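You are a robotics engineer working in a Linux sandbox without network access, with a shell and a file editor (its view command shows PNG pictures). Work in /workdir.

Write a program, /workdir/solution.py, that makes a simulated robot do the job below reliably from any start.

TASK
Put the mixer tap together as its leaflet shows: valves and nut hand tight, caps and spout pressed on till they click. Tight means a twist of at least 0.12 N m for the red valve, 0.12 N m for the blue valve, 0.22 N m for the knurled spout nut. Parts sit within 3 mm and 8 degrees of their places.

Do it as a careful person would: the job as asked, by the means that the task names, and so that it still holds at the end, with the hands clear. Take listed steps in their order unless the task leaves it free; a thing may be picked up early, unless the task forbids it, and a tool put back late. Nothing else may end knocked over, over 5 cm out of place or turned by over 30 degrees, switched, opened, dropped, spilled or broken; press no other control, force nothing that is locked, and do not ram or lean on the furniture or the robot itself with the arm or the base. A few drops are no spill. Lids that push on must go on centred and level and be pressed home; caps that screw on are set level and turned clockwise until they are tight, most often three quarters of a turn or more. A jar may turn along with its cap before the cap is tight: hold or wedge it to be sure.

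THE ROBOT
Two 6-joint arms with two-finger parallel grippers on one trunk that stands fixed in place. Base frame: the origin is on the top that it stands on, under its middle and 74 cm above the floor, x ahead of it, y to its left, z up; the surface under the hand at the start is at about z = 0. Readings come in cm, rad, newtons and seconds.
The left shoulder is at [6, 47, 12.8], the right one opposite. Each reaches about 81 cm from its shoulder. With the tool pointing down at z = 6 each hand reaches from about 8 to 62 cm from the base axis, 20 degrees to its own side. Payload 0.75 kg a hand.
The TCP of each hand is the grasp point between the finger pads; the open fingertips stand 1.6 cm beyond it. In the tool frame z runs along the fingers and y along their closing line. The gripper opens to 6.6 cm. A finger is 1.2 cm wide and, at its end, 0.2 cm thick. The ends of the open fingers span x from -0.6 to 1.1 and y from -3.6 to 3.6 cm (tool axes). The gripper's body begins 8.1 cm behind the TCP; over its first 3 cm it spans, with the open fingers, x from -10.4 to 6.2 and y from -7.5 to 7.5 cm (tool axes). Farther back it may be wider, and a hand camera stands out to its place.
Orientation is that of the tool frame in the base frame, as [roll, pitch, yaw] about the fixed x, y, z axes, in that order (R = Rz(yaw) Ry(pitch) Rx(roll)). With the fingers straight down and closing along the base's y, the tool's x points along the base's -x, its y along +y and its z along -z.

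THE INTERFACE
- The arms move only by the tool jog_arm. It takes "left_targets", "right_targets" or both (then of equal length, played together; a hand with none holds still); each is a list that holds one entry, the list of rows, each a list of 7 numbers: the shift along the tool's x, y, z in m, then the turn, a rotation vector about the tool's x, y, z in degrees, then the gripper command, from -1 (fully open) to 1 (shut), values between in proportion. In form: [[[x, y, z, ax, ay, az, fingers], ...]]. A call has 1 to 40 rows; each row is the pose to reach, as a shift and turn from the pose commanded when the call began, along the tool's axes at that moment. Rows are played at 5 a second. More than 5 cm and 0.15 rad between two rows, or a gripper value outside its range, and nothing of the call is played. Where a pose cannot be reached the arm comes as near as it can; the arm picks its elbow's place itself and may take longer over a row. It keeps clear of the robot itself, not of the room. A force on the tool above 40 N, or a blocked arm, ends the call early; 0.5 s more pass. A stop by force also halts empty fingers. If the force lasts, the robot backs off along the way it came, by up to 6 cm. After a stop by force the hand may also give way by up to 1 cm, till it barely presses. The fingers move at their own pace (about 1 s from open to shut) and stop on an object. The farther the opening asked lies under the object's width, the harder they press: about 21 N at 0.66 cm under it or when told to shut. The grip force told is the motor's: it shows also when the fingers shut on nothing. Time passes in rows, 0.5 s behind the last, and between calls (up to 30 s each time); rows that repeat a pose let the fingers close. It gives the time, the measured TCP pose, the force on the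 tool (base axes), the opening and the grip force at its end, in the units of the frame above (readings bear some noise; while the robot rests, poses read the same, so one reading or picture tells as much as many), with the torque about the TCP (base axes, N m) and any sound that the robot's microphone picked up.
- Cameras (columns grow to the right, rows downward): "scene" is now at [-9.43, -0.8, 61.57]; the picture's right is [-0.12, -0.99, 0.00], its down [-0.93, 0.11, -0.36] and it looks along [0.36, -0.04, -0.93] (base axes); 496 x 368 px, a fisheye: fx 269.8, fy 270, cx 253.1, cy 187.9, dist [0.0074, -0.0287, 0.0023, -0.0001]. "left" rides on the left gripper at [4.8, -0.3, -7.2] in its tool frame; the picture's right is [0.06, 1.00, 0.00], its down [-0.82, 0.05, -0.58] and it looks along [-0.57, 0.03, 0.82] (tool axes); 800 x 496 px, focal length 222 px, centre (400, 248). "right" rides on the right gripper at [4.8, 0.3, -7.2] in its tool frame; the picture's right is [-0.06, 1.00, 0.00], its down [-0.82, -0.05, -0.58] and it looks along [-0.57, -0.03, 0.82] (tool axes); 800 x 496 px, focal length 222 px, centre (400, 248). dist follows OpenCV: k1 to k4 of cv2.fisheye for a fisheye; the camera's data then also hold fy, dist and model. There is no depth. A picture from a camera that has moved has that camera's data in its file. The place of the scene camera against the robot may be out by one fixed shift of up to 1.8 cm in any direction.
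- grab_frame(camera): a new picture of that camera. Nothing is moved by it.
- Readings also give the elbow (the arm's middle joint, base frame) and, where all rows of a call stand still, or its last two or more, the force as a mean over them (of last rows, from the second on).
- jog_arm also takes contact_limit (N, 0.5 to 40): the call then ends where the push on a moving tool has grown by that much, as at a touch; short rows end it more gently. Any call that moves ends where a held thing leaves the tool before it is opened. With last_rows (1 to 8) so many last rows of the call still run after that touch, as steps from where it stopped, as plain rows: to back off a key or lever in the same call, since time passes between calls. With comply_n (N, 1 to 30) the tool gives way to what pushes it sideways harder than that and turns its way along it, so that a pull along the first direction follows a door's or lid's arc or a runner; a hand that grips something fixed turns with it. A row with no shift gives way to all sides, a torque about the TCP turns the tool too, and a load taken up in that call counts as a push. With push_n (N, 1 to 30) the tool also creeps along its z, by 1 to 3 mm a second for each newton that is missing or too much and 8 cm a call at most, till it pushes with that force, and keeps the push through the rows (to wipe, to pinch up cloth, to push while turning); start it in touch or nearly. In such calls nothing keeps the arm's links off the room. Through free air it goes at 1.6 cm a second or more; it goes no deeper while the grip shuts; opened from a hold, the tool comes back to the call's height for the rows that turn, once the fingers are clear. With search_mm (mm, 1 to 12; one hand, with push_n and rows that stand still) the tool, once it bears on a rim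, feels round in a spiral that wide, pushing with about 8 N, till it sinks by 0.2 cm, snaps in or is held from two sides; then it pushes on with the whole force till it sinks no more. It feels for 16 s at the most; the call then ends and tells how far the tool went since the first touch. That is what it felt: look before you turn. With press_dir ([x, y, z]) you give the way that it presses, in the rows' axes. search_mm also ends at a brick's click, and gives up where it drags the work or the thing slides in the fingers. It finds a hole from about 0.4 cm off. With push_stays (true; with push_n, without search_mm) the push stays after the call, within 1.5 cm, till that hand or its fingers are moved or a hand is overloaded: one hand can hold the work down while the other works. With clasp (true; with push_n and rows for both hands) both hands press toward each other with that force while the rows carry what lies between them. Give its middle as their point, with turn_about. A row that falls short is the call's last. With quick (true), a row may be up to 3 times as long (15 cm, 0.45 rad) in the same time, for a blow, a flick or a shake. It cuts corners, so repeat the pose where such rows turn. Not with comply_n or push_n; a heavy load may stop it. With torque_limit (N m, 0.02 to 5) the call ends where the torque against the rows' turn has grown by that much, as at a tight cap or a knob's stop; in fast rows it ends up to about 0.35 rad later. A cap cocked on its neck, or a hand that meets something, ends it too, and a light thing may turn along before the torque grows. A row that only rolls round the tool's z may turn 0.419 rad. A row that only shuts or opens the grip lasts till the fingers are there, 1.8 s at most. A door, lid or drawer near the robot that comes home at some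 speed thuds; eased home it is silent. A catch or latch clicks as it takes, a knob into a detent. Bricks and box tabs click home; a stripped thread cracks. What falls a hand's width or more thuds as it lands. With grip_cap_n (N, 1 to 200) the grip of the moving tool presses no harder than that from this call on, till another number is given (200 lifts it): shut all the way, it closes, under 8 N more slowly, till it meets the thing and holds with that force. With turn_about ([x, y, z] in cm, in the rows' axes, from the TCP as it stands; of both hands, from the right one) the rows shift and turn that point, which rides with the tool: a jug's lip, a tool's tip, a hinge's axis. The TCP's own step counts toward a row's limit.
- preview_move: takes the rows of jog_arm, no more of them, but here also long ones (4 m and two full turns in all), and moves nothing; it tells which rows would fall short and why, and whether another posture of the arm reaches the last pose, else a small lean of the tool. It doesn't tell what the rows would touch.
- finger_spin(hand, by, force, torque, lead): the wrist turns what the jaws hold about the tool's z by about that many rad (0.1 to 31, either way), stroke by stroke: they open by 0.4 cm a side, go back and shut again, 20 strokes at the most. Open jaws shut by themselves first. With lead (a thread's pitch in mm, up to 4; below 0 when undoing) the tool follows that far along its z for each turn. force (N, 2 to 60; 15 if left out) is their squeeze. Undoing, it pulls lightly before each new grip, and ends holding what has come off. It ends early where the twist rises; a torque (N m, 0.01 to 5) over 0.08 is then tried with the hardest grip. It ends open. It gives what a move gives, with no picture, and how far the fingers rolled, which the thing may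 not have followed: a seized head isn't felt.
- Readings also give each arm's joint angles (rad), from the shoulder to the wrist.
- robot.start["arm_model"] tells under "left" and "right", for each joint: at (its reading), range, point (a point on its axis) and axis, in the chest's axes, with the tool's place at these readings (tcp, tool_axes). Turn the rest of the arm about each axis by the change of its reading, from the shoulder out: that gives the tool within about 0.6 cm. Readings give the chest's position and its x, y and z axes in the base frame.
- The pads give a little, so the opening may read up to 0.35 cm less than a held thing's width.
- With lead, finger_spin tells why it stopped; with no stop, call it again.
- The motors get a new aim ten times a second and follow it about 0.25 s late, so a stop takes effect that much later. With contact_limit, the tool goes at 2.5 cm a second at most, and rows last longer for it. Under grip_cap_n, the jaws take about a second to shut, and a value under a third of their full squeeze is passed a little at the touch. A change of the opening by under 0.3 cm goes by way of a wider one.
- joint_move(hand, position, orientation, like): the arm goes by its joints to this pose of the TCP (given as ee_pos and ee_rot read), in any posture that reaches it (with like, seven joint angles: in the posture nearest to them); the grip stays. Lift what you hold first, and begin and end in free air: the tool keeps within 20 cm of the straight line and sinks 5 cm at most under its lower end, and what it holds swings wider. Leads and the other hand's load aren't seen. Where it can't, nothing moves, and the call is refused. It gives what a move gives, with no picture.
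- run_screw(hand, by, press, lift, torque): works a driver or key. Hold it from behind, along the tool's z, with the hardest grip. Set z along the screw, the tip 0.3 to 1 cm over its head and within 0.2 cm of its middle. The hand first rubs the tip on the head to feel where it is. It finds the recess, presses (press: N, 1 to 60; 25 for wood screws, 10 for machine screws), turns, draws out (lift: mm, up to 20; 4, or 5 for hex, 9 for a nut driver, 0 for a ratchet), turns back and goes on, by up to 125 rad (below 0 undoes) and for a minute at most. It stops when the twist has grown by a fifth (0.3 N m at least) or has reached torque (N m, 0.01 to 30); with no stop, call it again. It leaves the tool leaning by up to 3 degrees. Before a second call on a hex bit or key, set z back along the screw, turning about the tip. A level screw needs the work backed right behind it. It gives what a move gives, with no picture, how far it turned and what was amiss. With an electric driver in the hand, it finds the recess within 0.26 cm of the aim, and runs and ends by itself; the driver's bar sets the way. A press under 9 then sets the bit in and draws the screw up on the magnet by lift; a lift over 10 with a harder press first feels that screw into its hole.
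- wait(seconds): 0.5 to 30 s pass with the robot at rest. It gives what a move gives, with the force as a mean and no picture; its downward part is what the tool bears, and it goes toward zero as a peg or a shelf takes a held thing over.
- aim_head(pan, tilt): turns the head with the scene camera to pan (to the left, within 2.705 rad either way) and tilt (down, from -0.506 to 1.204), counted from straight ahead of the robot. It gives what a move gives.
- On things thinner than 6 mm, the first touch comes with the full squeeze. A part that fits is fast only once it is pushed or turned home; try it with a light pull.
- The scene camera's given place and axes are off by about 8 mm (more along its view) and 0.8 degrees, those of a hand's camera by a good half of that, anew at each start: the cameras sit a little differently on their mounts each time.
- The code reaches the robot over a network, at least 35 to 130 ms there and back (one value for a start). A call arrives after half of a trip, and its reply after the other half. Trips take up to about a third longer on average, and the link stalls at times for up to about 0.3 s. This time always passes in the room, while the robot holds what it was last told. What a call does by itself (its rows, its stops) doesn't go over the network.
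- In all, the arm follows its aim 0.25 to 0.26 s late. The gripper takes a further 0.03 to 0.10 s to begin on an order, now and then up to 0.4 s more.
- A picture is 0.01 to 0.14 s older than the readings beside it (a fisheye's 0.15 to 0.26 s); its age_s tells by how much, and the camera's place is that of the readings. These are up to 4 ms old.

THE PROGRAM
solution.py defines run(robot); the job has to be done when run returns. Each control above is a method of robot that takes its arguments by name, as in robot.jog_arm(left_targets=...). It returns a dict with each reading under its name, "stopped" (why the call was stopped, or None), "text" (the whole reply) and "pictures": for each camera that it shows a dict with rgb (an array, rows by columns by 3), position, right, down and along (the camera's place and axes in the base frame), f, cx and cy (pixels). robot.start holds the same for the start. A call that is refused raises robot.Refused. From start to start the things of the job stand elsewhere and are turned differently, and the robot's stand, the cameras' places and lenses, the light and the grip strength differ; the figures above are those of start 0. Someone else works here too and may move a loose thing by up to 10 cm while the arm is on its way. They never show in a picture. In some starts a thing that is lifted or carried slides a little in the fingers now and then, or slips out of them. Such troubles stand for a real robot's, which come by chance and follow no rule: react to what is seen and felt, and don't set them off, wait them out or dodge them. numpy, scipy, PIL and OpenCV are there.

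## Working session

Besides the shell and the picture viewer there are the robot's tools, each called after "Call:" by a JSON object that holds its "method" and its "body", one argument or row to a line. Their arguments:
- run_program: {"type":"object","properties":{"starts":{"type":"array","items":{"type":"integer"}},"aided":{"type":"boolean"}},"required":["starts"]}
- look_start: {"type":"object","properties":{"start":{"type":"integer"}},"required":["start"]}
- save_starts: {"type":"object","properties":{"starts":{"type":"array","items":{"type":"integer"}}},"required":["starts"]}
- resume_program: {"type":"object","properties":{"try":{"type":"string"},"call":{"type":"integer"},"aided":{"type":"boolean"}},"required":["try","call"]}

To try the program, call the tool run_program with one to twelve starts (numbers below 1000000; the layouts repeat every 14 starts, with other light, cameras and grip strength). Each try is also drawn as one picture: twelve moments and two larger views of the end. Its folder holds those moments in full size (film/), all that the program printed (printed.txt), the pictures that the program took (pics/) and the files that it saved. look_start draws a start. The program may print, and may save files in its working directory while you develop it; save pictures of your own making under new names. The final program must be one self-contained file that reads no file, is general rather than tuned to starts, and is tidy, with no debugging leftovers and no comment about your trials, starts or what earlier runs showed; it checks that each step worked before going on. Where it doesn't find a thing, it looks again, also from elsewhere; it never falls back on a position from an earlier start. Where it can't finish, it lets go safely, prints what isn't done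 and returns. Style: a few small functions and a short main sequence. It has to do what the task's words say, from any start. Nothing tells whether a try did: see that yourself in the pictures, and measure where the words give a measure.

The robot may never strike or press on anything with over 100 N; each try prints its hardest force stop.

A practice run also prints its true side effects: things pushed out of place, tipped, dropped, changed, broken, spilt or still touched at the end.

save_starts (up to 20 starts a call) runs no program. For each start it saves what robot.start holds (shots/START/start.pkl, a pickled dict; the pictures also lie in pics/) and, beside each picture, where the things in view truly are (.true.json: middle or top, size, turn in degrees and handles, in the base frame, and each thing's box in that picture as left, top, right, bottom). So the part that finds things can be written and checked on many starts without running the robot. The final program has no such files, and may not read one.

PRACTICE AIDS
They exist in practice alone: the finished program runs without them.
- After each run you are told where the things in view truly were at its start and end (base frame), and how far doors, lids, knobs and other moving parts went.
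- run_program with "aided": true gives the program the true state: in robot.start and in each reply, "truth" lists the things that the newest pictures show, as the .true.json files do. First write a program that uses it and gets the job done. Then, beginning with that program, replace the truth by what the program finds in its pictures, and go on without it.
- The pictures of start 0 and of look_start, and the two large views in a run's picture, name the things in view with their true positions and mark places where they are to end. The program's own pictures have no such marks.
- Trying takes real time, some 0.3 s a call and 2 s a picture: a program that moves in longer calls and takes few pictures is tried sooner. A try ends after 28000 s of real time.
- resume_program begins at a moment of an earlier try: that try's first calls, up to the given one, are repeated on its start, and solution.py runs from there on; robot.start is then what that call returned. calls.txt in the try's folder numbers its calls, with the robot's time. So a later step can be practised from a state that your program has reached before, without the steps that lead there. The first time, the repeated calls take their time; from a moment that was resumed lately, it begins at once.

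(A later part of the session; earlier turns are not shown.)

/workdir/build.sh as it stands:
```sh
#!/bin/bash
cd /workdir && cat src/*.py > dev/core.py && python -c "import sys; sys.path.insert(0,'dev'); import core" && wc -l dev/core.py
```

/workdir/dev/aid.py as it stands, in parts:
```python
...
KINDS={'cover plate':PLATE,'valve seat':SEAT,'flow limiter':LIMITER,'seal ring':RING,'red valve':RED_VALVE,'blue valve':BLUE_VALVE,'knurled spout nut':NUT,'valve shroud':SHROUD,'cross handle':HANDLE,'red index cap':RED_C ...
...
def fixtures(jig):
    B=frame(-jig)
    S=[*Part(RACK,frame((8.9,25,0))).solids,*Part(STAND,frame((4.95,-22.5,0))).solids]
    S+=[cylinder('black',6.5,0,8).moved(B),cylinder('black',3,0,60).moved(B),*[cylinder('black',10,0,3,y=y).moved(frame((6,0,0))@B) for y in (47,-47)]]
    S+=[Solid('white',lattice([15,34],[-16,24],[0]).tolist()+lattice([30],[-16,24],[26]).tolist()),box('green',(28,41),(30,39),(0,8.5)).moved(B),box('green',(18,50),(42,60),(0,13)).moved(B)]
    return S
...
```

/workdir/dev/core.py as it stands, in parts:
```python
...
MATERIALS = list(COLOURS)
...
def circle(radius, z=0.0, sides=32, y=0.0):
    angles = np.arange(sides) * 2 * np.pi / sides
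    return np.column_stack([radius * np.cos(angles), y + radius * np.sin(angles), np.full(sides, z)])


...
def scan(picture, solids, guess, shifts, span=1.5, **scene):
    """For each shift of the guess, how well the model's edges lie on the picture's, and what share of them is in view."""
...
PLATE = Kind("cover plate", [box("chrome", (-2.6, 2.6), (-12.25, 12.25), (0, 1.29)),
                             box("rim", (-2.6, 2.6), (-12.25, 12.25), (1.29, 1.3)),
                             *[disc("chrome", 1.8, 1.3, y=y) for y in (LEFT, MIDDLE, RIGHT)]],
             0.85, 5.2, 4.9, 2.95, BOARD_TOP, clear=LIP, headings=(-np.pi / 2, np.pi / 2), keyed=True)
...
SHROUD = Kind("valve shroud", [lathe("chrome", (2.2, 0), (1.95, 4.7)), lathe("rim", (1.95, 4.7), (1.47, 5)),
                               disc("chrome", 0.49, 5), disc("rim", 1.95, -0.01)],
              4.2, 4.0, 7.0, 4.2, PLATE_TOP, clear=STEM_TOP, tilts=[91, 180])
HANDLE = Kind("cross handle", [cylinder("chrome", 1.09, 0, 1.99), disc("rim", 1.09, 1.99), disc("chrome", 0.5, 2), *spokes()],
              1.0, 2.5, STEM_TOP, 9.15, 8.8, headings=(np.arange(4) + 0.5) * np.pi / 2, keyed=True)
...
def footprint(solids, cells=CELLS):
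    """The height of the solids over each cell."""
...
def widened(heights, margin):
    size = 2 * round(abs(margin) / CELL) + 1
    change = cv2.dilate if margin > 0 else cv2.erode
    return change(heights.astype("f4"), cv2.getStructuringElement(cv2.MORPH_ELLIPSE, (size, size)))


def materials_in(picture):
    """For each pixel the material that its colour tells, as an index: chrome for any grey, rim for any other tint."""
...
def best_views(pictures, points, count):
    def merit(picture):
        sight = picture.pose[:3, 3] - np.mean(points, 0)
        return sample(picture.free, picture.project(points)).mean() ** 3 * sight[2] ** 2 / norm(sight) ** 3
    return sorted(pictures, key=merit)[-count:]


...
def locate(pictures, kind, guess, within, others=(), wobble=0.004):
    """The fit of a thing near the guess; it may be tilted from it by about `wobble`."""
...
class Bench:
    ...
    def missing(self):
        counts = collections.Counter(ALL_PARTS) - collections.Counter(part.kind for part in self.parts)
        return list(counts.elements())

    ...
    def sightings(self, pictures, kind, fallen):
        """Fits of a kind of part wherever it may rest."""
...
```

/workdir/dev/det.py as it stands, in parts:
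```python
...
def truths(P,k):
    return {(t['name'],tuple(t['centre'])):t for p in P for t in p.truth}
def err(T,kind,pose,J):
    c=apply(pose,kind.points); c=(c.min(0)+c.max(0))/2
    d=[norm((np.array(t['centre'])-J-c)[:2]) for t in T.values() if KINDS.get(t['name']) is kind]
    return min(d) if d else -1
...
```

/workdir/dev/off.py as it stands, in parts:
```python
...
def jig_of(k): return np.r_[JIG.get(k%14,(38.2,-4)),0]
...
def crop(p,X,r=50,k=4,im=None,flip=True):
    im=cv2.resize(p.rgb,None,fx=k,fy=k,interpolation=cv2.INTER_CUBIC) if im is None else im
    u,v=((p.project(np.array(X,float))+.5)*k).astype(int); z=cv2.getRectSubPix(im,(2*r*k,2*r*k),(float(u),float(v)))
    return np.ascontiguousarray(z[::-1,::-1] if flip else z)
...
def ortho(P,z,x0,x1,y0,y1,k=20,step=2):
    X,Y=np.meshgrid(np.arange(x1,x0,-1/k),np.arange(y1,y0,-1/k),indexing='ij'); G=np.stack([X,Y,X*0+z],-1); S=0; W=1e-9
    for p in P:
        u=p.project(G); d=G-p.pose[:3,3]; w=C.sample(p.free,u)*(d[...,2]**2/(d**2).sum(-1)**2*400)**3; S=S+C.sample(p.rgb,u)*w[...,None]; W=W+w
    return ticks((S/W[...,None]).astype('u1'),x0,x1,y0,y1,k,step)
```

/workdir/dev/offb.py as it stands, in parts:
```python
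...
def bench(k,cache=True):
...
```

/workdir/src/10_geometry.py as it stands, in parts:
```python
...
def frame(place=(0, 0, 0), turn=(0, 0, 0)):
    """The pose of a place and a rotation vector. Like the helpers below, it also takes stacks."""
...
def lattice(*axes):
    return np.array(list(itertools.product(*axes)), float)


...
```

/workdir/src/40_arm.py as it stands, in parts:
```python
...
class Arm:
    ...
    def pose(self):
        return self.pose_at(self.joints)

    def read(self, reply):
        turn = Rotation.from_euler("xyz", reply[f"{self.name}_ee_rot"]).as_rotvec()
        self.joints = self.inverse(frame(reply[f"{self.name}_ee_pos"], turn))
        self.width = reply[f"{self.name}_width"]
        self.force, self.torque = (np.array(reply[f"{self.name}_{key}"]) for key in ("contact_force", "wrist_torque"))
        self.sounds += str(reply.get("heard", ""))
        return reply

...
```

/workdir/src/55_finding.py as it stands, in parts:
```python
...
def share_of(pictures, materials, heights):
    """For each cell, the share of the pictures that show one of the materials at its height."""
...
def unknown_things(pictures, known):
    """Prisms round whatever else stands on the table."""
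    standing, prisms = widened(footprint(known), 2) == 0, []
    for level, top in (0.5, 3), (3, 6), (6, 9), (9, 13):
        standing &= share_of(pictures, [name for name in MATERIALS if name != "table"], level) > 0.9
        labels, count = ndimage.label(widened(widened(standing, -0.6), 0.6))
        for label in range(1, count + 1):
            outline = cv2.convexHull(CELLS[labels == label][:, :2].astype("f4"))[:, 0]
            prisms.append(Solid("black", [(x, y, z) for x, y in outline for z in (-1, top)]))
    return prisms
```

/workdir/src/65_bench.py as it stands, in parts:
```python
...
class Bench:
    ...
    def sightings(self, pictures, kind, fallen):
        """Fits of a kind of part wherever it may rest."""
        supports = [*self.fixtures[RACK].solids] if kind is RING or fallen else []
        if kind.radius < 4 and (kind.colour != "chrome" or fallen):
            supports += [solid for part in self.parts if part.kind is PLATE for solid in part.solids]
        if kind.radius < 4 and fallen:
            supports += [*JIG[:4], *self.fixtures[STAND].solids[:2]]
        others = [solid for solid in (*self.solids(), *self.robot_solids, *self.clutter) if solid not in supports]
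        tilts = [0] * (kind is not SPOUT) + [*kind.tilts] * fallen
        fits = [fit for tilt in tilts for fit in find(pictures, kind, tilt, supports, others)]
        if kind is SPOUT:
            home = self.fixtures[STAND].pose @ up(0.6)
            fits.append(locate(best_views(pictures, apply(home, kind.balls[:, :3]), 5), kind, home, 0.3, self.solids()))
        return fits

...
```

```bash
cd /workdir; cat src/70_handling.py src/80_assembly.py; cat dev/harness.py dev/offb.py dev/off.py dev/det.py dev/aid.py
```

```text
# ---------------------------------------------------------------- handling

def sight(bench, arm, part, tool_for):
    """Brings the open hand over a part, and finds the part from two places on the way."""
    pictures, rise = [], rise_over(part, tool_for(part.pose))
    travel(bench, arm, lookout(tool_for(part.pose), rise + 1), opening=WIDEST)
    for within in 1.0, 0.3:
        pictures.append(arm.look())
        wobble = 0.004 if part.pose[2, 2] > 0.999 else 0.06
        fit = locate(pictures, part.kind, part.pose, within, bench.solids(part), wobble)
        note("located", fit.quality, (fit.pose - part.pose)[:3, 3])
        if fit.quality < 0.2:
            bench.lose(part)
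            raise Trouble(f"the {part.kind.name} is not where it was")
        part.put(fit.pose)
        arm.settle(up(rise) @ tool_for(part.pose))


def close_on(arm, kind, tool, depth=0.0):
    """Lowers the hand into the pose, shuts it and checks that it has the part."""
    arm.grip(kind.opening)
    if arm.settle(up(0.7) @ tool) or arm.settle(up(-depth) @ tool) or (arm.pose - tool)[2, 3] > 0.45:
        raise Trouble(f"the hand does not get down to the {kind.name}")
    arm.grip(0)
    if not -0.5 < arm.width - kind.width < 0.4:
        raise Trouble(f"the fingers missed the {kind.name}")


def pick(bench, leg, part):
    """Takes the part and returns its pose in the tool's frame."""
    arm, kind = leg.arm, part.kind
    sight(bench, arm, part, lambda pose: pose @ inv(leg.hold))
    bench.in_hand = part
    close_on(arm, kind, part.pose @ inv(leg.hold), depth=0.3 * (kind is RING))
    hold = inv(arm.pose) @ part.pose
    hold[1, 3] = leg.hold[1, 3]
    if kind is RING:
        hold[2, 3] = leg.hold[2, 3]
    note("grip", arm.width, (hold - leg.hold)[:3, 3])
    arm.move(up(3.2 if kind is SPOUT else 2) @ arm.pose, step=1.5)
    return hold


def measure_hold(picture, kind, hold):
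    """The hold as the hand's camera sees it."""
    tool = picture.arm.pose
    pivot = tool @ frame(PAD)
    fit = Fit([picture], kind.solids, tool @ hold, (0.2, 0.06, 0.15, 0.01, 0.04, 0.01), (8, 6, 4, 3, 2, 2), pivot=pivot)
    note("hold", fit.quality, fit.count, untwist(inv(pivot) @ fit.pose @ inv(tool @ hold) @ pivot) * (1, 1, 1, 57, 57, 57))
    return inv(tool) @ fit.pose


def let_go(bench, arm, part, pose):
    part.put(pose)
    arm.grip(arm.width + 1.2)
    bench.in_hand = None
    arm.move(raised(arm, arm.pose, arm.pose[2, 3] + rise_over(part, arm.pose) + 0.5), step=1.5)


def set_down(bench, arm, part, hold, goal):
    travel(bench, arm, up(2) @ goal @ inv(hold), part, hold)
    hold = measure_hold(arm.look(), part.kind, hold)
    for height in 0.6, -0.15:
        arm.settle(up(height) @ goal @ inv(hold))
    middle = apply(arm.pose @ hold, part.kind.points).mean(0) * (1, 1, 0)
    let_go(bench, arm, part, frame(middle) @ about("z", heading(arm.pose @ hold)))
    if tilt_of(goal) > 0.6:
        bench.lose(part)
        raise Trouble(f"the {part.kind.name} has been turned over")


def shift_to_table(bench, part, shared=False):
    """Puts a part on an open place of the table, upright if the hand can turn it so."""
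    leg = best_leg(bench, part, onto_table(part.kind, free_spot(bench, part, shared)))
    note("to table", leg.cost, *((leg.arm.name, leg.goal[:3, 3], np.degrees(tilt_of(leg.goal))) if leg.arm else ()))
    if leg.cost > 150:
        raise Trouble(f"no hand can get at the {part.kind.name}")
    set_down(bench, leg.arm, part, pick(bench, leg, part), leg.goal)

# ---------------------------------------------------------------- assembly

TRIES = [(0, 0), (0, 0), (0.1, 0), (-0.05, 0.09), (-0.05, -0.09), (-0.14, 0)]
TIGHT = {RED_VALVE: 0.3, BLUE_VALVE: 0.3, NUT: 0.42}
CLICKING = RED_CAP, BLUE_CAP, SPOUT


def tap_error(bench, picture, place):
    """How far the tap lies from where the arm's calibration has it, as this picture shows."""
    pivot = frame(place[:3, 3])
    fit = Fit([picture], bench.tap(), np.eye(4), (0.3, 0.3, 0.2, 0.005, 0.005, 0.005), (8, 5, 3, 2, 2), pivot=pivot)
    note("tap", fit.quality, fit.count, untwist(inv(pivot) @ fit.pose @ pivot)[:3])
    return fit.pose if fit.quality > 0.2 else np.eye(4)


def aim(bench, arm, part, hold, goal):
    """Looks at the held part and at the tap, and returns the hold and the part's goal as the hand sees them."""
    kind = part.kind
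    travel(bench, arm, lookout(goal @ inv(hold), kind.clear - kind.seat + 1.8), part, hold)
    picture = arm.look()
    hold = measure_hold(picture, kind, hold)
    picture.hide(kind.solids, arm.pose @ hold)
    return hold, tap_error(bench, picture, up(kind.entry - kind.seat) @ goal) @ goal


def lower(arm, kind, hold, goal):
    """Lowers a held part onto its place by short steps, and tries beside where it catches; tells whether it went in."""
    def tool_at(height, aside=(0, 0)):
        return frame((*aside, height - kind.seat)) @ goal @ inv(hold)

    def foot():
        return (arm.pose @ hold - goal)[2, 3] + kind.seat

    level = kind.entry
    if kind.clear > kind.entry:
        arm.settle(tool_at(kind.clear + 1.2))
    for aside in TRIES:
        arm.hop(tool_at(level, aside), hold[:3, 3], 0.45)
        trace(arm, kind, "hop", (arm.pose @ hold - goal)[:2, 3], foot())
        while kind.inside < foot() < level - 0.25:
            level = foot()
            arm.settle(tool_at(max(level - 0.7, kind.inside - 0.5), (arm.pose @ hold - goal)[:2, 3] / 2))
            trace(arm, kind, "step", (arm.pose @ hold - goal)[:2, 3], foot())
        if kind is PLATE and foot() > kind.inside:
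            arm.press(8, search_mm=3)
            trace(arm, kind, "search", (arm.pose @ hold - goal)[:2, 3], foot())
        if foot() < kind.inside:
            return True
        level = min(foot() + 0.1, kind.entry)
    return False


def click_home(arm, kind):
    for force in 5, 8, 11:
        if "snap" not in arm.sounds:
            arm.press(force)
            trace(arm, kind, "press", arm.sounds)
    return "snap" in arm.sounds


def insert(bench, leg, part, hold):
    """Puts the held part on its place; where it will not go in, it is put back on the table."""
    arm, kind = leg.arm, part.kind
    for _ in range(3):
        hold, goal = aim(bench, arm, part, hold, leg.goal)
        arm.sounds = ""
        if not arm.reaches(up(kind.clear - kind.seat + 1.4) @ goal @ inv(hold)) or tilt_of(inv(leg.hold) @ hold) > 0.2:
            break
        if lower(arm, kind, hold, goal) and (kind not in CLICKING or click_home(arm, kind)):
            return let_go(bench, arm, part, leg.goal)
        arm.move(raised(arm, arm.pose, (goal @ inv(hold))[2, 3] + kind.clear - kind.seat + 1.5), step=1)
    spots = free_spot(bench, part) @ about("z", ALL_ROUND)
    costs = awkwardness(arm, spots @ inv(hold), kind.opening, 2, bench.obstacles(part))
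    set_down(bench, arm, part, hold, spots[costs.argmin()])
    raise Trouble(f"the {kind.name} did not go in")


def inspect(bench, arm, part):
    """Looks at a part on the tap from above and from aside, and returns its fit."""
    kind, pictures, above = part.kind, [], arm.pose
    for aside in -2.5, 3:
        arm.move(raised(arm, lookout(above, 0.5, aside), 0))
        pictures.append(arm.look())
        pictures[-1].pose = inv(tap_error(bench, pictures[-1], part.pose)) @ pictures[-1].pose
    others = [] if kind in (SEAT, LIMITER) else bench.tap()
    fits = [locate(pictures, kind, up(height - kind.seat) @ part.pose, 0.3, others, 0.05)
            for height in np.linspace(kind.seat, kind.entry, 3)]
    fit = max(fits, key=lambda fit: fit.quality)
    trace(arm, kind, "seen", np.array([fit.quality for fit in fits]), (fit.pose - part.pose)[:3, 3], np.degrees(tilt_of(fit.pose)), picture=pictures[-1])
    return fit


def roll(arm, angle, step, sink=0.0, **options):
    """Turns the hand about its own axis, clockwise for angles above zero; returns how far it went."""
    shares = np.linspace(0, 1, int(abs(angle) / step) + 2)[1:]
    before = arm.joints[5]
    for rows in np.array_split(shares, len(shares) // 38 + 1):
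        done = abs(arm.joints[5] - before) / abs(angle) if rows[0] > shares[0] else 0
        if arm.jog(np.outer([*rows, rows[-1]] - np.float64(done), (0, 0, sink, 0, 0, angle)), **options)["stopped"]:
            break
    return abs(arm.joints[5] - before)


def screw(bench, part):
    """Turns a valve or the nut clockwise, stroke by stroke, until it holds against the twist asked for."""
    kind, stroke, turned = part.kind, 4 * np.pi / 3, 0.0
    holds = inv(pointing((0, 0, kind.grip + PAD[2]), kind.headings))
    options = [(awkwardness(arm, part.pose @ inv(holds), kind.opening, 4, bench.obstacles(part))
                + 9 * abs(arm.joints_for(part.pose @ inv(holds))[:, 5] - arm.side * stroke / 2), arm) for arm in bench.arms]
    costs, arm = min(options, key=lambda option: option[0].min())
    hold = holds[costs.argmin()]
    sight(bench, arm, part, lambda pose: pose @ inv(hold))
    tool = part.pose @ inv(hold)
    for _ in range(9):
        close_on(arm, kind, tool)
        start = arm.joints[5]
        while abs(arm.joints[5] - start) < stroke - 0.1:
            roll(arm, stroke - abs(arm.joints[5] - start), 0.15, 0.15, torque_limit=TIGHT[kind] / 2)
            twists = [abs(arm.torque[2])]
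            while 0.1 < twists[-1] < TIGHT[kind] and len(twists) < 6:
                roll(arm, 0.05, 0.03)
                twists.append(abs(arm.torque[2]))
            trace(arm, kind, "roll", turned + abs(arm.joints[5] - start), np.array(twists), arm.width, (arm.pose - tool)[:3, 3])
            if twists[-1] >= TIGHT[kind]:
                return let_go(bench, arm, part, frame((0, part.pose[1, 3], kind.seat)) @ about("z", heading(arm.pose @ hold)))
        turned += abs(arm.joints[5] - start)
        arm.grip(kind.opening)
        roll(arm, -abs(arm.joints[5] - start), 0.35)
    raise Trouble(f"the {kind.name} does not get tight")


def put_on(bench, kind, place):
    """One try at one step of the leaflet."""
    bench.search()
    if kind is PLATE:
        for part in [part for part in bench.parts if part.kind is not RING and 1 < part.pose[2, 3] < 1.7]:
            shift_to_table(bench, part)
    choices = [(best_leg(bench, part, onto_tap(kind, place)), part) for part in bench.parts if part.kind is kind and not part.fitted]
    if not choices:
        raise Trouble(f"the {kind.name} is not to be found")
    leg, part = min(choices, key=lambda choice: (not choice[1].upright, choice[0].cost))
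    note("LEG", leg.cost, leg.arm and leg.arm.name, part.pose[:3, 3], leg.arm and np.degrees(tilt_of(about("x", np.pi) @ leg.hold)))
    if kind is not SPOUT and (leg.cost > 60 or not part.upright):
        shift_to_table(bench, part, shared=part.upright)
        leg = best_leg(bench, part, onto_tap(kind, place))
    if leg.cost > 150:
        raise Trouble(f"no hand can bring the {kind.name} to the tap")
    insert(bench, leg, part, pick(bench, leg, part))
    inspect(bench, leg.arm, part)
    if kind in TIGHT:
        part.put(up(0.5) @ part.pose)
        screw(bench, part)
    part.fitted = True


def recover(bench):
    """Frees the hands after a mishap."""
    for arm in bench.arms:
        if not arm.parked:
            arm.grip(arm.width + 1.2)
            if bench.in_hand in bench.parts:
                bench.lose(bench.in_hand)
                bench.last_seen, bench.in_hand = arm.pose[:3, 3], None
            arm.move(raised(arm, arm.pose, arm.pose[2, 3] + 6), step=1.5)


STEPS = [(PLATE, MIDDLE), (SEAT, LEFT), (SEAT, RIGHT), (LIMITER, MIDDLE), (RING, LEFT), (RING, MIDDLE), (RING, RIGHT),
         (RED_VALVE, LEFT), (BLUE_VALVE, RIGHT), (NUT, MIDDLE), (SHROUD, LEFT), (SHROUD, RIGHT), (HANDLE, LEFT), (HANDLE, RIGHT),
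         (RED_CAP, LEFT), (BLUE_CAP, RIGHT), (SPOUT, MIDDLE)]
"""dev only: logging proxy round the robot"""
import pickle, time, traceback, os, re, copy
import numpy as np, cv2
import core as C
cv2.setNumThreads(1)
np.set_printoptions(precision=2,suppress=True,linewidth=200)
JIG_AT={0:(33.2,-4),6:(33.2,-4),2:(33.2,-9),7:(33.2,-9),9:(33.2,-9),10:(38.2,-14)}
START=int((re.findall(r'start(\d+)',os.getcwd()) or [0])[0]); JIGAT=np.r_[JIG_AT.get(START%14,(38.2,-4)),0]
CALLS=[]; PICS=[]; TRUTH={}; S=dict(n=0,t=0,tag='')
class Proxy:
    def __init__(s,robot): s._r=robot; s.start=robot.start; s.Refused=robot.Refused; s.note('start',{},robot.start)
    def note(s,name,kw,r):
        S['t']=r.get('time',S['t']); S['last']=r
        for t in r.get('truth',[]): TRUTH[t['name'],tuple(t['centre'])]=t
        for c,p in r.get('pictures',{}).items(): p['file']=os.getcwd()+f"/pics/{S['n']:03d}_{c}.png"; p['truth']=r.get('truth')
        CALLS.append(dict(n=S['n'],name=name,kw=kw,tag=S['tag'],r={k:v for k,v in r.items() if k!='pictures'}))
    def __getattr__(s,name):
        def call(**kw):
            try: r=getattr(s._r,name)(**kw)
            except s.Refused as e: print('REFUSED',name,e); raise
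            S['n']+=1; s.note(name,kw,r); return r
        return call
_init=C.Picture.__init__
def init(s,data):
    _init(s,data); s.file=data.get('file'); s.tag=S['tag']; s.truth=data.get('truth'); s.data={k:v for k,v in data.items() if k!='rgb'}
C.Picture.__init__=init
_look=C.Arm.look
def look(s,*a,**k):
    p=_look(s,*a,**k); PICS.append(dict(data=p.data,tag=p.tag,hand=s.name,joints=p.joints,width=p.width,pose=p.pose,tool=s.pose,n=S['n'])); return p
C.Arm.look=look
def strip(a): return {k:v for k,v in vars(a).items() if k!='robot'}
def dump(**extra): pickle.dump(dict(calls=CALLS,pics=PICS,truth=TRUTH,**extra),open('log.pkl','wb'))
NOTES=[]
def note(*a):
    f=lambda x:'%.2f'%x if isinstance(x,(float,np.floating)) else '['+' '.join('%.2f'%v for v in x)+']' if isinstance(x,np.ndarray) else str(x)
    NOTES.append(f"{S['n']} {S['t']:.0f}s {S['tag']}: "+' '.join(map(f,a))); open('notes.txt','a').write(NOTES[-1]+'\n')
C.note=note
"""offline: bench from the pictures of run 015"""
from det import *
import aid
C.note=lambda *a:print('  ',*[np.round(x,2) if isinstance(x,(float,np.ndarray)) else x for x in a])
def bench(k,cache=True):
    f=f'/workdir/tmp/bench{k}.pkl'; P,A,L=calibrated(f'015_start{k}')
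    b=Bench.__new__(Bench); b.arms=list(A.values()); b.parts,b.fixtures,b.clutter=[],{},[]; base=b.arms[0].first_base
    b.robot_solids=[s.moved(base) for s in (cylinder("black", 5.5, -1, 8), cylinder("black", 3, -1, 60))]; b.in_hand=None
    K={x.name:x for x in [*ALL_PARTS,STAND,RACK,LEAFLET]}
    if cache and os.path.exists(f):
        parts,fix,b.clutter=pickle.load(open(f,'rb')); b.parts=[Part(K[n],T) for n,T in parts]; b.fixtures={K[n]:Part(K[n],T) for n,T in fix}
    else:
        b.take_stock(P,False); b.clutter=unknown_things(P,b.solids())
        pickle.dump(([(p.kind.name,p.pose) for p in b.parts],[(p.kind.name,p.pose) for p in b.fixtures.values()],b.clutter),open(f,'wb'))
    return b,P
if __name__=='__main__':
  for k in map(int,sys.argv[1:]):
    t0=time.time(); b,P=bench(k,False); T=truths(P,k); J=jig_of(k)
    print(k,'%.0fs'%(time.time()-t0),'missing',[x.name for x in b.missing()],'err %.2f'%max(err(T,p.kind,p.pose,J) for p in b.parts),'clutter',len(b.clutter),[(*s.middle[:2].round().astype(int).tolist(),int(s.points[:,2].max())) for s in b.clutter if s.points[:,2].max()>3 or abs(s.middle[1])<36],flush=True)
from data import *
import core as C, time
JIG={0:(33.2,-4),6:(33.2,-4),2:(33.2,-9),7:(33.2,-9),9:(33.2,-9),10:(38.2,-14)}
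def jig_of(k): return np.r_[JIG.get(k%14,(38.2,-4)),0]
class Fake:
    def __init__(s,L): s.L=L; s.start=s.un(L[0]['r'])
    def un(s,r): return {**r,'pictures':{c:unpack(p) for c,p in r['pictures'].items()}}
    def grab_frame(s,camera): return s.un(s.e['r'])
DEG=np.array([1,1,1,57.3,57.3,57.3])
def draw(p,solids,T,k=1,im=None,col=(0,255,0),**kw):
    im=cv2.resize(p.image,None,fx=k,fy=k,interpolation=cv2.INTER_CUBIC) if im is None else im
    X=C.visible_edges(p,solids,T,2.0/k**.5,**kw)[0]
    if len(X):
      for u,v in (p.project(C.apply(T,X))+.5)*k-.5: cv2.circle(im,(int(round(u)),int(round(v))),0,col,1)
    return im
def logpics(run,tag=None,hand=None):
    L=load(run); out=[]; files=picfiles(run,L)
    for d in L['pics']:
        if (tag is None or tag in d['tag']) and (hand is None or hand==d['hand']):
            rgb=cv2.imread(files[d['n']])[:,:,::-1].copy(); p=C.Picture({**d['data'],'rgb':rgb}); p.rgb=rgb
            for k in d:
                setattr(p,k,d[k])
            p.truth=d['data']['truth']; p.hide(C.fingers(p.width,8)+C.knuckles(p.width),p.tool,3); out.append(p)
    return out
def crop(p,X,r=50,k=4,im=None,flip=True):
    im=cv2.resize(p.rgb,None,fx=k,fy=k,interpolation=cv2.INTER_CUBIC) if im is None else im
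    u,v=((p.project(np.array(X,float))+.5)*k).astype(int); z=cv2.getRectSubPix(im,(2*r*k,2*r*k),(float(u),float(v)))
    return np.ascontiguousarray(z[::-1,::-1] if flip else z)
def picfiles(run,L):
    fs=sorted((f for f in glob.glob(f'/workdir/runs/{run}/pics/*.png') if int(os.path.basename(f).split('_')[0])>0),key=lambda f:int(os.path.basename(f).split('_')[0]))
    ns=[c['n'] for c in L['calls'] if c['name']=='grab_frame']
    return dict(zip(ns[::-1],fs[::-1]))
def calibrated(run,tag='survey'):
    L=load(run); P=logpics(run,tag); A={}
    for d in L['arms']:
        a=C.Arm.__new__(C.Arm); vars(a).update(d); A[a.name]=a
    for p in P: p.arm=A[p.hand]; p.pose=p.arm.pose_at(p.joints)@p.arm.mount
    return P,A,L
def ticks(im,x0,x1,y0,y1,k,step=2):
    for x in range(int(x0)+1,int(x1)+1):
        if x%step==0: cv2.line(im,(0,int((x1-x)*k)),(6,int((x1-x)*k)),(255,0,255),1); cv2.putText(im,str(x),(8,int((x1-x)*k)+3),0,.35,(255,0,255))
    for y in range(int(y0)+1,int(y1)+1):
        if y%step==0: cv2.line(im,(int((y1-y)*k),0),(int((y1-y)*k),6),(255,0,255),1); cv2.putText(im,str(y),(int((y1-y)*k)-9,16),0,.35,(255,0,255))
    return im
def ortho(P,z,x0,x1,y0,y1,k=20,step=2):
    X,Y=np.meshgrid(np.arange(x1,x0,-1/k),np.arange(y1,y0,-1/k),indexing='ij'); G=np.stack([X,Y,X*0+z],-1); S=0; W=1e-9
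    for p in P:
        u=p.project(G); d=G-p.pose[:3,3]; w=C.sample(p.free,u)*(d[...,2]**2/(d**2).sum(-1)**2*400)**3; S=S+C.sample(p.rgb,u)*w[...,None]; W=W+w
    return ticks((S/W[...,None]).astype('u1'),x0,x1,y0,y1,k,step)
from off import *
from core import *
from aid import KINDS,true_pose
cv2.setNumThreads(1)
def truths(P,k):
    return {(t['name'],tuple(t['centre'])):t for p in P for t in p.truth}
def err(T,kind,pose,J):
    c=apply(pose,kind.points); c=(c.min(0)+c.max(0))/2
    d=[norm((np.array(t['centre'])-J-c)[:2]) for t in T.values() if KINDS.get(t['name']) is kind]
    return min(d) if d else -1
Q=lambda F:sorted(F,key=lambda f:-f.quality)
if __name__=='__main__':
  for k in map(int,sys.argv[1:]):
    P,A,L=calibrated(f'015_start{k}'); J=jig_of(k); T=truths(P,k); t0=time.time(); B=frame(-J)
    for p in P: p.materials=materials_in(p)
    cover=1-share_of(P,'table',np.full(CELLS.shape[:2],.2)); fix=[*C.JIG,cylinder('black',6,0,8).moved(B),*[cylinder('black',12,0,3,y=y).moved(frame((3,0,0))@B) for y in (47,-47)]]; out=[]; big={}
    for kind in (STAND,RACK,LEAFLET,PLATE):
        F=Q(find(P,cover,kind,0,[],fix)); f=F[0]; out.append(f"{kind.name[-5:]} {f.pose[:2,3].round(1)} {np.degrees(heading(f.pose)):.0f} "+' '.join('%.0f%s'%(100*g.quality,'*'*int(norm(g.pose[:2,3]-f.pose[:2,3])<1.5)) for g in F[:4]))
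        big[kind]=Part(kind,f.pose).solids; fix+=big[kind]
        if kind is STAND: g=locate(best_views(P,apply(f.pose,SPOUT.balls[:,:3]),4),SPOUT,f.pose@up(.6),.3,fix); out.append('spout %.2f'%g.quality)
    print(k,*out,'%.0fs'%(time.time()-t0),sep=' | '); out=[]
    for kind,n in ((RED_VALVE,1),(BLUE_VALVE,1),(RED_CAP,1),(BLUE_CAP,1),(LIMITER,1),(NUT,1),(RING,3),(HANDLE,2),(SHROUD,2),(SEAT,2)):
        sup=big[RACK] if kind is RING else big[PLATE] if kind.colour!='chrome' else []
        F=Q(find(P,cover,kind,0,sup,[s for s in fix if s not in sup])); fix+=[s for f in F[:n] for s in Part(kind,f.pose).solids]
        out.append(kind.name[0]+kind.name[-3:]+' '+' '.join('%.0f%s'%(100*f.quality,'*' if 0<=err(T,kind,f.pose,J)<.8 else '!'*(i<n)+str(f.pose[:2,3].round(0))*(kind.colour=='chrome')) for i,f in enumerate(F[:n+1])))
    print('   ',*out,'%.0fs'%(time.time()-t0),sep=' | ',flush=True)
"""dev only: a bench filled from the saved truth"""
from exp import *
KINDS={'cover plate':PLATE,'valve seat':SEAT,'flow limiter':LIMITER,'seal ring':RING,'red valve':RED_VALVE,'blue valve':BLUE_VALVE,'knurled spout nut':NUT,'valve shroud':SHROUD,'cross handle':HANDLE,'red index cap':RED_CAP,'blue index cap':BLUE_CAP,'swan neck spout':SPOUT}
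def true_pose(t,jig):
    k=KINDS[t['name']]; c=np.array(t['centre'])-jig; yaw=rad(t['yaw'])
    if k is PLATE: yaw+=np.pi/2
    T=frame([*c[:2],t['foot_top_z'][0]],[0,0,yaw])
    if k is SPOUT: T=T@about('z',-np.pi/2)@frame((-4.65,0,0))
    return T
def true_parts(k):
    jig=np.r_[JIG_AT.get(k%14,(38.2,-4)),0]; T=pickle.load(open(f'/workdir/tmp/truth{k%14}.pkl','rb'))
    P=[Part(KINDS[n],true_pose(t,jig)) for (n,c),t in T.items() if n in KINDS]
    if not any(p.kind is SPOUT for p in P): P.append(Part(SPOUT,frame((4.95,-22.5,.6))))
    return P,jig
def fixtures(jig):
    B=frame(-jig)
    S=[*Part(RACK,frame((8.9,25,0))).solids,*Part(STAND,frame((4.95,-22.5,0))).solids]
    S+=[cylinder('black',6.5,0,8).moved(B),cylinder('black',3,0,60).moved(B),*[cylinder('black',10,0,3,y=y).moved(frame((6,0,0))@B) for y in (47,-47)]]
    S+=[Solid('white',lattice([15,34],[-16,24],[0]).tolist()+lattice([30],[-16,24],[26]).tolist()),box('green',(28,41),(30,39),(0,8.5)).moved(B),box('green',(18,50),(42,60),(0,13)).moved(B)]
    return S
class Bench:
    def __init__(s,arms,k):
        s.arms=arms; s.parts,jig=true_parts(k); s.fixtures=fixtures(jig)
    def obstacles(s,without=None): return [*C.JIG,*s.fixtures,*[x for p in s.parts if p is not without for x in p.hulls]]
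```

```bash
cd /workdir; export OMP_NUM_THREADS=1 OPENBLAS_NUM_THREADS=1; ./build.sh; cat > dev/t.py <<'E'
from offb import *
for k in (1,2,8,12):
    b,P=bench(k); T=truths(P,k); J=jig_of(k)
    print(k,[(p.kind.name,p.pose[:3,3].round(1)) for p in b.parts if err(T,p.kind,p.pose,J)>1],[x.name for x in b.missing()])
    print('   true',[(t['name'],(np.array(t['centre'])-J).round(1)) for t in T.values() if t['name'] in ('valve shroud','cross handle')])
    print('   got',[(p.kind.name,p.pose[:3,3].round(1)) for p in b.parts if p.kind in (SHROUD,HANDLE)])
E
python dev/t.py
```

```text
1398 dev/core.py
1 [('seal ring', array([-21.9, -10.2,   1.3])), ('seal ring', array([-13.4, -12.9,   1.2]))] []
   true [('valve shroud', array([-12.8,  25.1,   2.5])), ('cross handle', array([-12. ,  13.3,   1. ])), ('valve shroud', array([ 0.3, 23. ,  2.5])), ('cross handle', array([-21.5,  28.6,   1. ]))]
   got [('cross handle', array([-12. ,  13.3,   0.1])), ('cross handle', array([-21.6,  28.4,   0. ])), ('valve shroud', array([-12.8,  24.9,   0.1])), ('valve shroud', array([ 0.3, 23. ,  0. ]))]
2 [('seal ring', array([-16.8,  -3.4,   1.1]))] []
   true [('valve shroud', array([-8.9,  3.2,  2.5])), ('cross handle', array([-1.6, 24.9,  1. ])), ('valve shroud', array([-20.2,  21.2,   2.5])), ('cross handle', array([-12. ,  24.9,   1. ]))]
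   got [('cross handle', array([-1.6, 24.9,  0. ])), ('cross handle', array([-12. ,  24.9,   0. ])), ('valve shroud', array([-8.8,  3.2,  0.1])), ('valve shroud', array([-20.3,  21.2,  -0. ]))]
8 [('seal ring', array([-21.3, -10.1,   1.3]))] []
   true [('valve shroud', array([12. ,  8.4,  2.5])), ('cross handle', array([-15.8,  17.4,   1. ])), ('valve shroud', array([24.2, 27.1,  2.5])), ('cross handle', array([16.9, 26.4,  1. ]))]
   got [('cross handle', array([-15.8,  17.2,  -0.1])), ('cross handle', array([16.9, 26.4, -0. ])), ('valve shroud', array([12. ,  8.3,  0.1])), ('valve shroud', array([24. , 27.1,  0. ]))]
12 [] []
   true [('valve shroud', array([-11.9,  20.5,   2.5])), ('cross handle', array([-17.5,  29.3,   1. ])), ('valve shroud', array([-25. ,  12.3,   2.5])), ('cross handle', array([-2.2, 26.2,  1. ]))]
   got [('cross handle', array([-2.3, 26.1, -0. ])), ('cross handle', array([-17.5,  29.3,   0.1])), ('valve shroud', array([-11.9,  20.5,   0. ])), ('valve shroud', array([-25. ,  12.2,   0.1]))]
```

```bash
cd /workdir; export OMP_NUM_THREADS=1 OPENBLAS_NUM_THREADS=1; cat > dev/t.py <<'E'
from offb import *
ims=[]
for k in (1,2,8,12):
    b,P=bench(k); T=truths(P,k); J=jig_of(k)
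    print(k,[(p.kind.name,p.pose[:3,3].round(1)) for p in b.fixtures.values()],[(p.pose[:3,3].round(1)) for p in b.parts if p.kind is RING])
    print('   true',[(t['name'],(np.array(t['centre'])-J).round(1)) for t in T.values() if t['name'] in ('seal ring',)], [(t['name'],(np.array(t['centre'])-J).round(1)) for t in T.values() if t['name'] not in KINDS])
    ims.append(ortho(P,0.5,-40,35,-50,50,k=7,step=10))
cv2.imwrite('tmp/o.png',np.vstack([np.hstack(ims[:2]),np.hstack(ims[2:])])[:,:,::-1])
E
python dev/t.py
```

```text
1 [('spout stand', array([  4.9, -22.4,   0. ])), ('ring rack', array([ 9.1, 25.2,  0. ])), ('leaflet', array([19.3,  0.9,  0. ]))] [array([-21.9, -10.2,   1.3]), array([-13.4, -12.9,   1.2]), array([ 9. , 18.8,  1.3])]
   true [('seal ring', array([ 9. , 31.2,  1.7])), ('seal ring', array([ 9. , 25. ,  1.7])), ('seal ring', array([ 9. , 18.8,  1.7]))] [('peg tip', array([-13. ,  40.5,   1. ])), ('peg tip', array([-13. ,  46.5,   1. ]))]
2 [('spout stand', array([  5.1, -22.4,   0. ])), ('ring rack', array([ 8.9, 25. ,  0. ])), ('leaflet', array([16.5,  5.9,  0. ]))] [array([ 9. , 18.7,  1.5]), array([ 8.9, 31.2,  1.4]), array([-16.8,  -3.4,   1.1])]
   true [('seal ring', array([ 9. , 18.8,  1.7])), ('seal ring', array([ 9. , 31.2,  1.7])), ('seal ring', array([ 9. , 23.9,  1.7]))] [('long peg', array([ 2. , 53.4,  6.7])), ('short peg', array([-3. , 53.4,  4.4])), ('peg tip', array([-13. ,  40.5,   1. ])), ('mixer tap leaflet', array([26. ,  6.7, 13.3])), ('cutlery pot', array([ 1. , 43.4,  4.3]))]
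8 [('spout stand', array([  4.9, -22.4,   0. ])), ('ring rack', array([ 9.1, 25.1,  0. ])), ('leaflet', array([20.1,  0.1,  0. ]))] [array([-21.3, -10.1,   1.3]), array([ 9. , 31.7,  1.7]), array([ 9.2, 18.2,  1.5])]
   true [('seal ring', array([ 9.1, 31.6,  1.7])), ('seal ring', array([ 9. , 25. ,  1.7])), ('seal ring', array([ 9.1, 18.3,  1.7]))] []
12 [('spout stand', array([  4.8, -22.4,   0. ])), ('ring rack', array([ 9., 25.,  0.])), ('leaflet', array([18. , -4.7,  0. ]))] [array([ 8.6, 18.4,  1.4]), array([ 8.8, 24.3,  1.4]), array([ 8.5, 31.8,  1.4])]
   true [('seal ring', array([ 8.6, 31.8,  1.7])), ('seal ring', array([ 8.9, 24.3,  1.7])), ('seal ring', array([ 8.6, 18.5,  1.7]))] []
```

View /workdir/tmp/o.png

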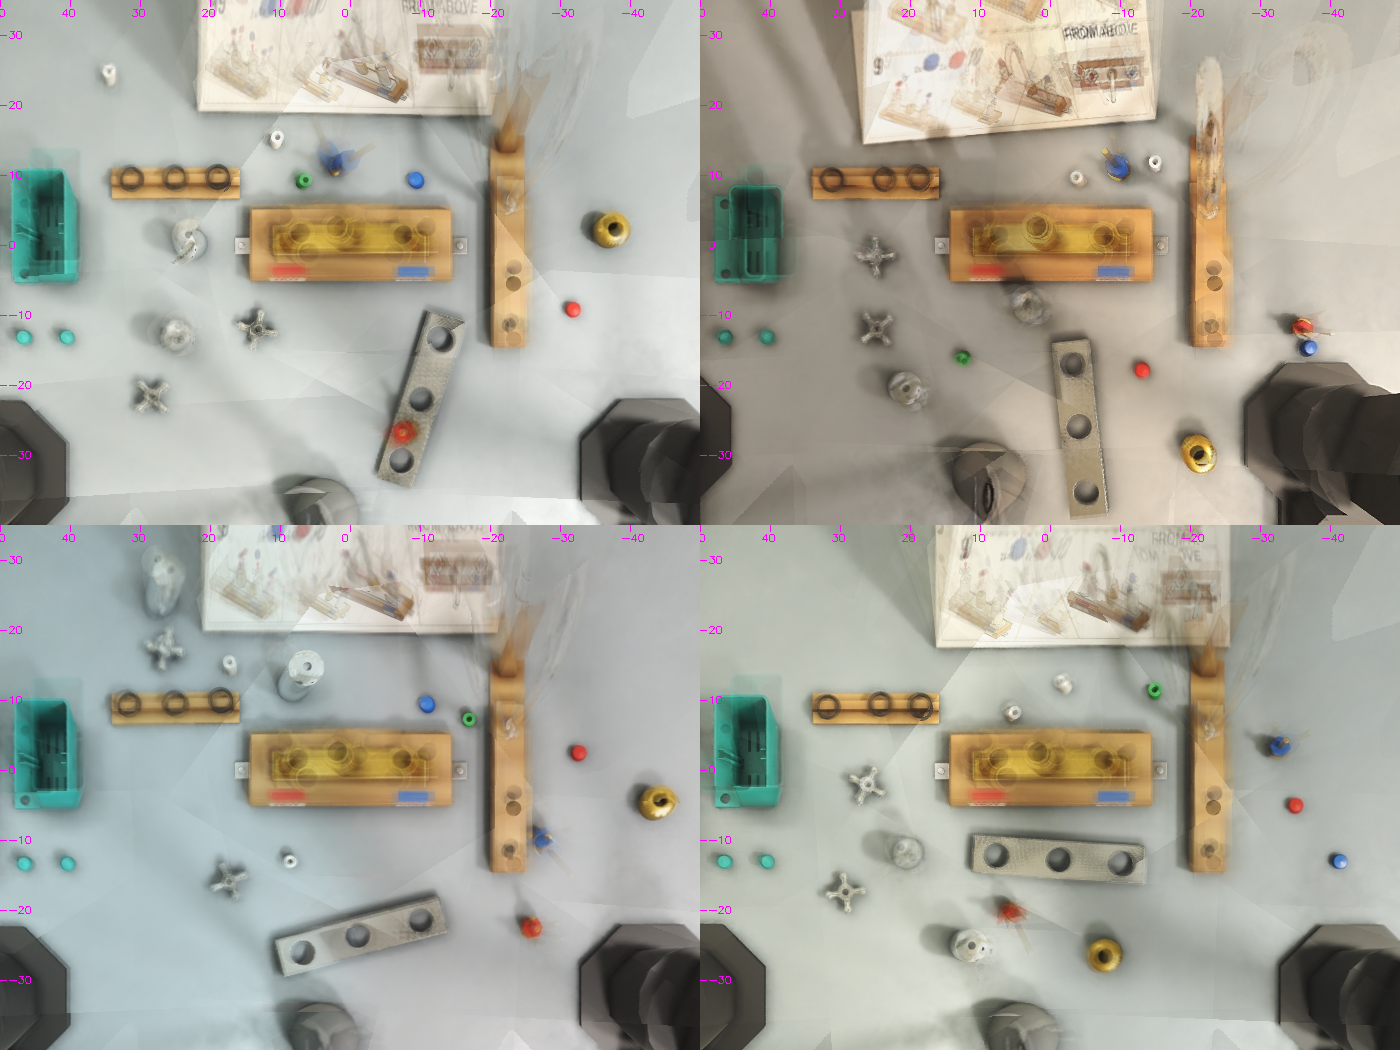

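```bash
cd /workdir; export OMP_NUM_THREADS=1 OPENBLAS_NUM_THREADS=1; python - <<'E'
import re
p='src/65_bench.py'; s=open(p).read()
s=s.replace('''        if kind.radius < 4 and (kind.colour != "chrome" or fallen):
            supports += [solid for part in self.parts if part.kind is PLATE for solid in part.solids]
''','''        if kind.radius < 4 and (kind.colour not in ("chrome", "black") or fallen):
            supports += [solid for part in self.parts if part.kind is PLATE for solid in part.solids]
''')
open(p,'w').write(s)
p='src/55_finding.py'; s=open(p).read()
s=s.replace('''share_of(pictures, [name for name in MATERIALS if name != "table"], level) > 0.9''','''share_of(pictures, [name for name in MATERIALS if name not in ("table", "chrome")], level) > 0.75''')
open(p,'w').write(s)
E
./build.sh; (python dev/offb.py 0 1 2 3 5 6 > tmp/o1.txt &  python dev/offb.py 7 8 11 12 13 > tmp/o2.txt; wait); cat tmp/o1.txt tmp/o2.txt
```

```text
1398 dev/core.py
0 64s missing [] err 0.28 clutter 17 [(-34, 7, 3), (-37, -40, 6), (-26, 46, 6), (-25, -39, 6), (-33, 8, 6), (2, 44, 6), (-26, 46, 9), (-27, -41, 9), (2, 42, 9), (-28, 45, 13), (-26, -41, 13), (1, 42, 13)]
1 60s missing [] err 0.27 clutter 17 [(-37, 8, 3), (-32, -40, 6), (-41, -40, 6), (-31, 45, 6), (2, 43, 6), (-30, -39, 9), (-32, 45, 9), (1, 43, 9), (-31, 45, 13), (-29, -40, 13), (2, 42, 13)]
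2 63s missing [] err 9.55 clutter 19 [(-29, -35, 3), (-35, 12, 3), (-32, 14, 3), (-37, -35, 6), (-27, -36, 6), (-27, 48, 6), (2, 43, 6), (-27, -39, 9), (-27, 48, 9), (1, 42, 9), (-27, 48, 13), (-27, -39, 13), (-28, -31, 13), (-25, -49, 13), (1, 42, 13)]
3 66s missing [] err 0.17 clutter 14 [(-30, -40, 6), (-29, 46, 6), (3, 43, 6), (-29, 46, 9), (-32, -41, 9), (2, 43, 9), (-30, 45, 13), (-31, -41, 13), (2, 42, 13)]
5 62s missing [] err 0.09 clutter 17 [(-35, 7, 3), (-30, -41, 6), (-41, -40, 6), (-31, 46, 6), (2, 43, 6), (-30, -40, 9), (-30, 46, 9), (1, 42, 9), (-32, 45, 13), (-33, -45, 13), (-27, -38, 13), (0, 42, 13)]
6 60s missing [] err 0.22 clutter 14 [(-27, -39, 6), (-27, 45, 6), (2, 43, 6), (-30, 46, 9), (-26, -40, 9), (2, 42, 9), (-28, 46, 13), (-26, -40, 13), (1, 41, 13)]
7 70s missing [] err 0.22 clutter 23 [(-34, 12, 3), (-29, 13, 3), (-37, -34, 6), (-28, -37, 6), (-27, 48, 6), (-33, 10, 6), (-33, 13, 6), (2, 43, 6), (-27, -37, 9), (-28, 48, 9), (-33, 14, 9), (3, 42, 9), (-28, 48, 13), (-26, -39, 13), (-32, 14, 13), (-26, -49, 13), (-23, -49, 13), (2, 42, 13)]
8 55s missing [] err 0.23 clutter 16 [(-36, 8, 3), (-31, -40, 6), (-41, -40, 6), (-32, 45, 6), (3, 44, 6), (-30, -39, 9), (-32, 45, 9), (1, 43, 9), (-32, 45, 13), (-29, -41, 13), (2, 42, 13)]
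11 60s missing [] err 0.14 clutter 20 [(-37, 8, 3), (-30, -41, 6), (-40, -40, 6), (-31, 46, 6), (2, 44, 6), (-33, -46, 9), (-30, 47, 9), (-28, -38, 9), (2, 43, 9), (-32, 45, 13), (-32, -46, 13), (-32, -49, 13), (-27, -38, 13), (-29, -39, 13), (1, 42, 13)]
12 65s missing [] err 0.14 clutter 16 [(-36, 8, 3), (-31, -39, 6), (-41, -40, 6), (-30, 46, 6), (2, 43, 6), (-31, -39, 9), (-31, 45, 9), (2, 42, 9), (-30, 45, 13), (-31, -41, 13), (1, 42, 13)]
13 60s missing [] err 0.15 clutter 16 [(-36, 9, 3), (-32, -39, 6), (-41, -40, 6), (-31, 45, 6), (3, 43, 6), (-30, -39, 9), (-30, 45, 9), (1, 42, 9), (-31, 45, 13), (-31, -41, 13), (1, 42, 13)]
```

```bash
cd /workdir; export OMP_NUM_THREADS=1 OPENBLAS_NUM_THREADS=1; cat > dev/t.py <<'E'
from offb import *
for k in (2,):
    b,P=bench(k); T=truths(P,k); J=jig_of(k)
    print(k,[(p.kind.name,p.pose[:3,3].round(1)) for p in b.parts if err(T,p.kind,p.pose,J)>1],[x.name for x in b.missing()])
    print('   true',[(t['name'],(np.array(t['centre'])-J).round(1)) for t in T.values() if t['name'] in KINDS])
    for p in P: p.materials=materials_in(p)
    for kind in (SEAT,RING):
      b.parts=[p for p in b.parts if p.kind is not kind]
      print([(round(f.quality,2),f.pose[:3,3].round(1)) for f in b.sightings(P,kind,False)])
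E
python dev/t.py
```

```text
2 [('seal ring', array([ 0. , 15.5,  0. ]))] []
   true [('cover plate', array([-25.8,  -4.3,   0.7])), ('valve seat', array([ 11.6, -14.9,   0.7])), ('valve seat', array([ 9.4, -3.9,  0.7])), ('seal ring', array([ 9. , 18.8,  1.7])), ('valve shroud', array([-8.9,  3.2,  2.5])), ('cross handle', array([-1.6, 24.9,  1. ])), ('valve shroud', array([-20.2,  21.2,   2.5])), ('cross handle', array([-12. ,  24.9,   1. ])), ('red valve', array([-11.8, -35.6,   3.3])), ('red index cap', array([-17.8, -13.1,   0.6])), ('blue valve', array([ 10.4, -10. ,   3.3])), ('blue index cap', array([-14.9, -37. ,   0.6])), ('knurled spout nut', array([-29.2, -20.9,   1.6])), ('swan neck spout', array([  9.7, -22.5,   9.1])), ('seal ring', array([ 9. , 31.2,  1.7])), ('seal ring', array([ 9. , 23.9,  1.7])), ('flow limiter', array([-16.1,  12.4,   0.7]))]
[(np.float64(0.51), array([ 11.4, -14.9,   0. ])), (np.float64(0.52), array([ 9.4, -3.9, -0.1])), (0.0, array([39.8, -8.2,  0. ])), (np.float64(0.25), array([-10.6,  24.3,   0. ])), (np.float64(0.19), array([-10.9, -32.9,  -0. ])), (0.0, array([37.3,  4.6,  0. ]))]
[(np.float64(0.51), array([ 8.9, 31.2,  1.4])), (np.float64(0.52), array([ 9. , 18.7,  1.5])), (np.float64(0.17), array([ 9. , 17.2,  1.4])), (np.float64(0.24), array([ 0. , 15.5,  0. ])), (np.float64(0.22), array([ 9.7, 18.7,  0.4])), (np.float64(0.07), array([-30.7, -28.4,   0. ]))]
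```

```bash
cd /workdir; export OMP_NUM_THREADS=1 OPENBLAS_NUM_THREADS=1; cat > dev/t.py <<'E'
from offb import *
b,P=bench(2); 
for p in P: p.materials=materials_in(p)
sup=b.fixtures[RACK].solids; floor=widened(footprint(sup),.4)
sh=share_of(P,['black'],floor+.2)
i,j=int((9+42)*4),int((25+50)*4)
im=np.vstack([sh[i-16:i+16,j-40:j+40]*255,floor[i-16:i+16,j-40:j+40]*100]).clip(0,255).astype('u1')
im=cv2.resize(im,None,fx=10,fy=10,interpolation=0)
V=best_views(P,np.array([9,23.9,1.5])+circle(2.5,1,sides=8),4)
cs=np.hstack([crop(p,(9,23.9,1.7),25,4) for p in V])
cv2.imwrite('tmp/o.png',np.vstack([np.dstack([im]*3),cs[:,:,::-1]]))
for y in (18.8,23.9,31.2):
  V=best_views(P,np.array([9,y,1.5])+circle(2.5,1,sides=8),4)
  f=locate(V,RING,frame((9,y,1.5)),.4,sup); print(f.quality,f.pose[:3,3])
  sft=lattice(np.arange(-.5,.6,.25),np.arange(-.5,.6,.25),[0])
  print([np.prod(scan(v,RING.solids,frame((9,y,1.5)),sft),0).max().round(2) for v in V])
E
python dev/t.py
```

```text
0.521741154468372 [ 9.03 18.76  1.43]
[np.float64(0.59), np.float64(0.72), np.float64(0.57), np.float64(0.53)]
0.5599408360629465 [ 8.99 23.92  1.52]
[np.float64(0.71), np.float64(0.57), np.float64(0.65), np.float64(0.61)]
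0.48919336220459786 [ 8.92 31.19  1.44]
[np.float64(0.64), np.float64(0.56), np.float64(0.52), np.float64(0.63)]
```

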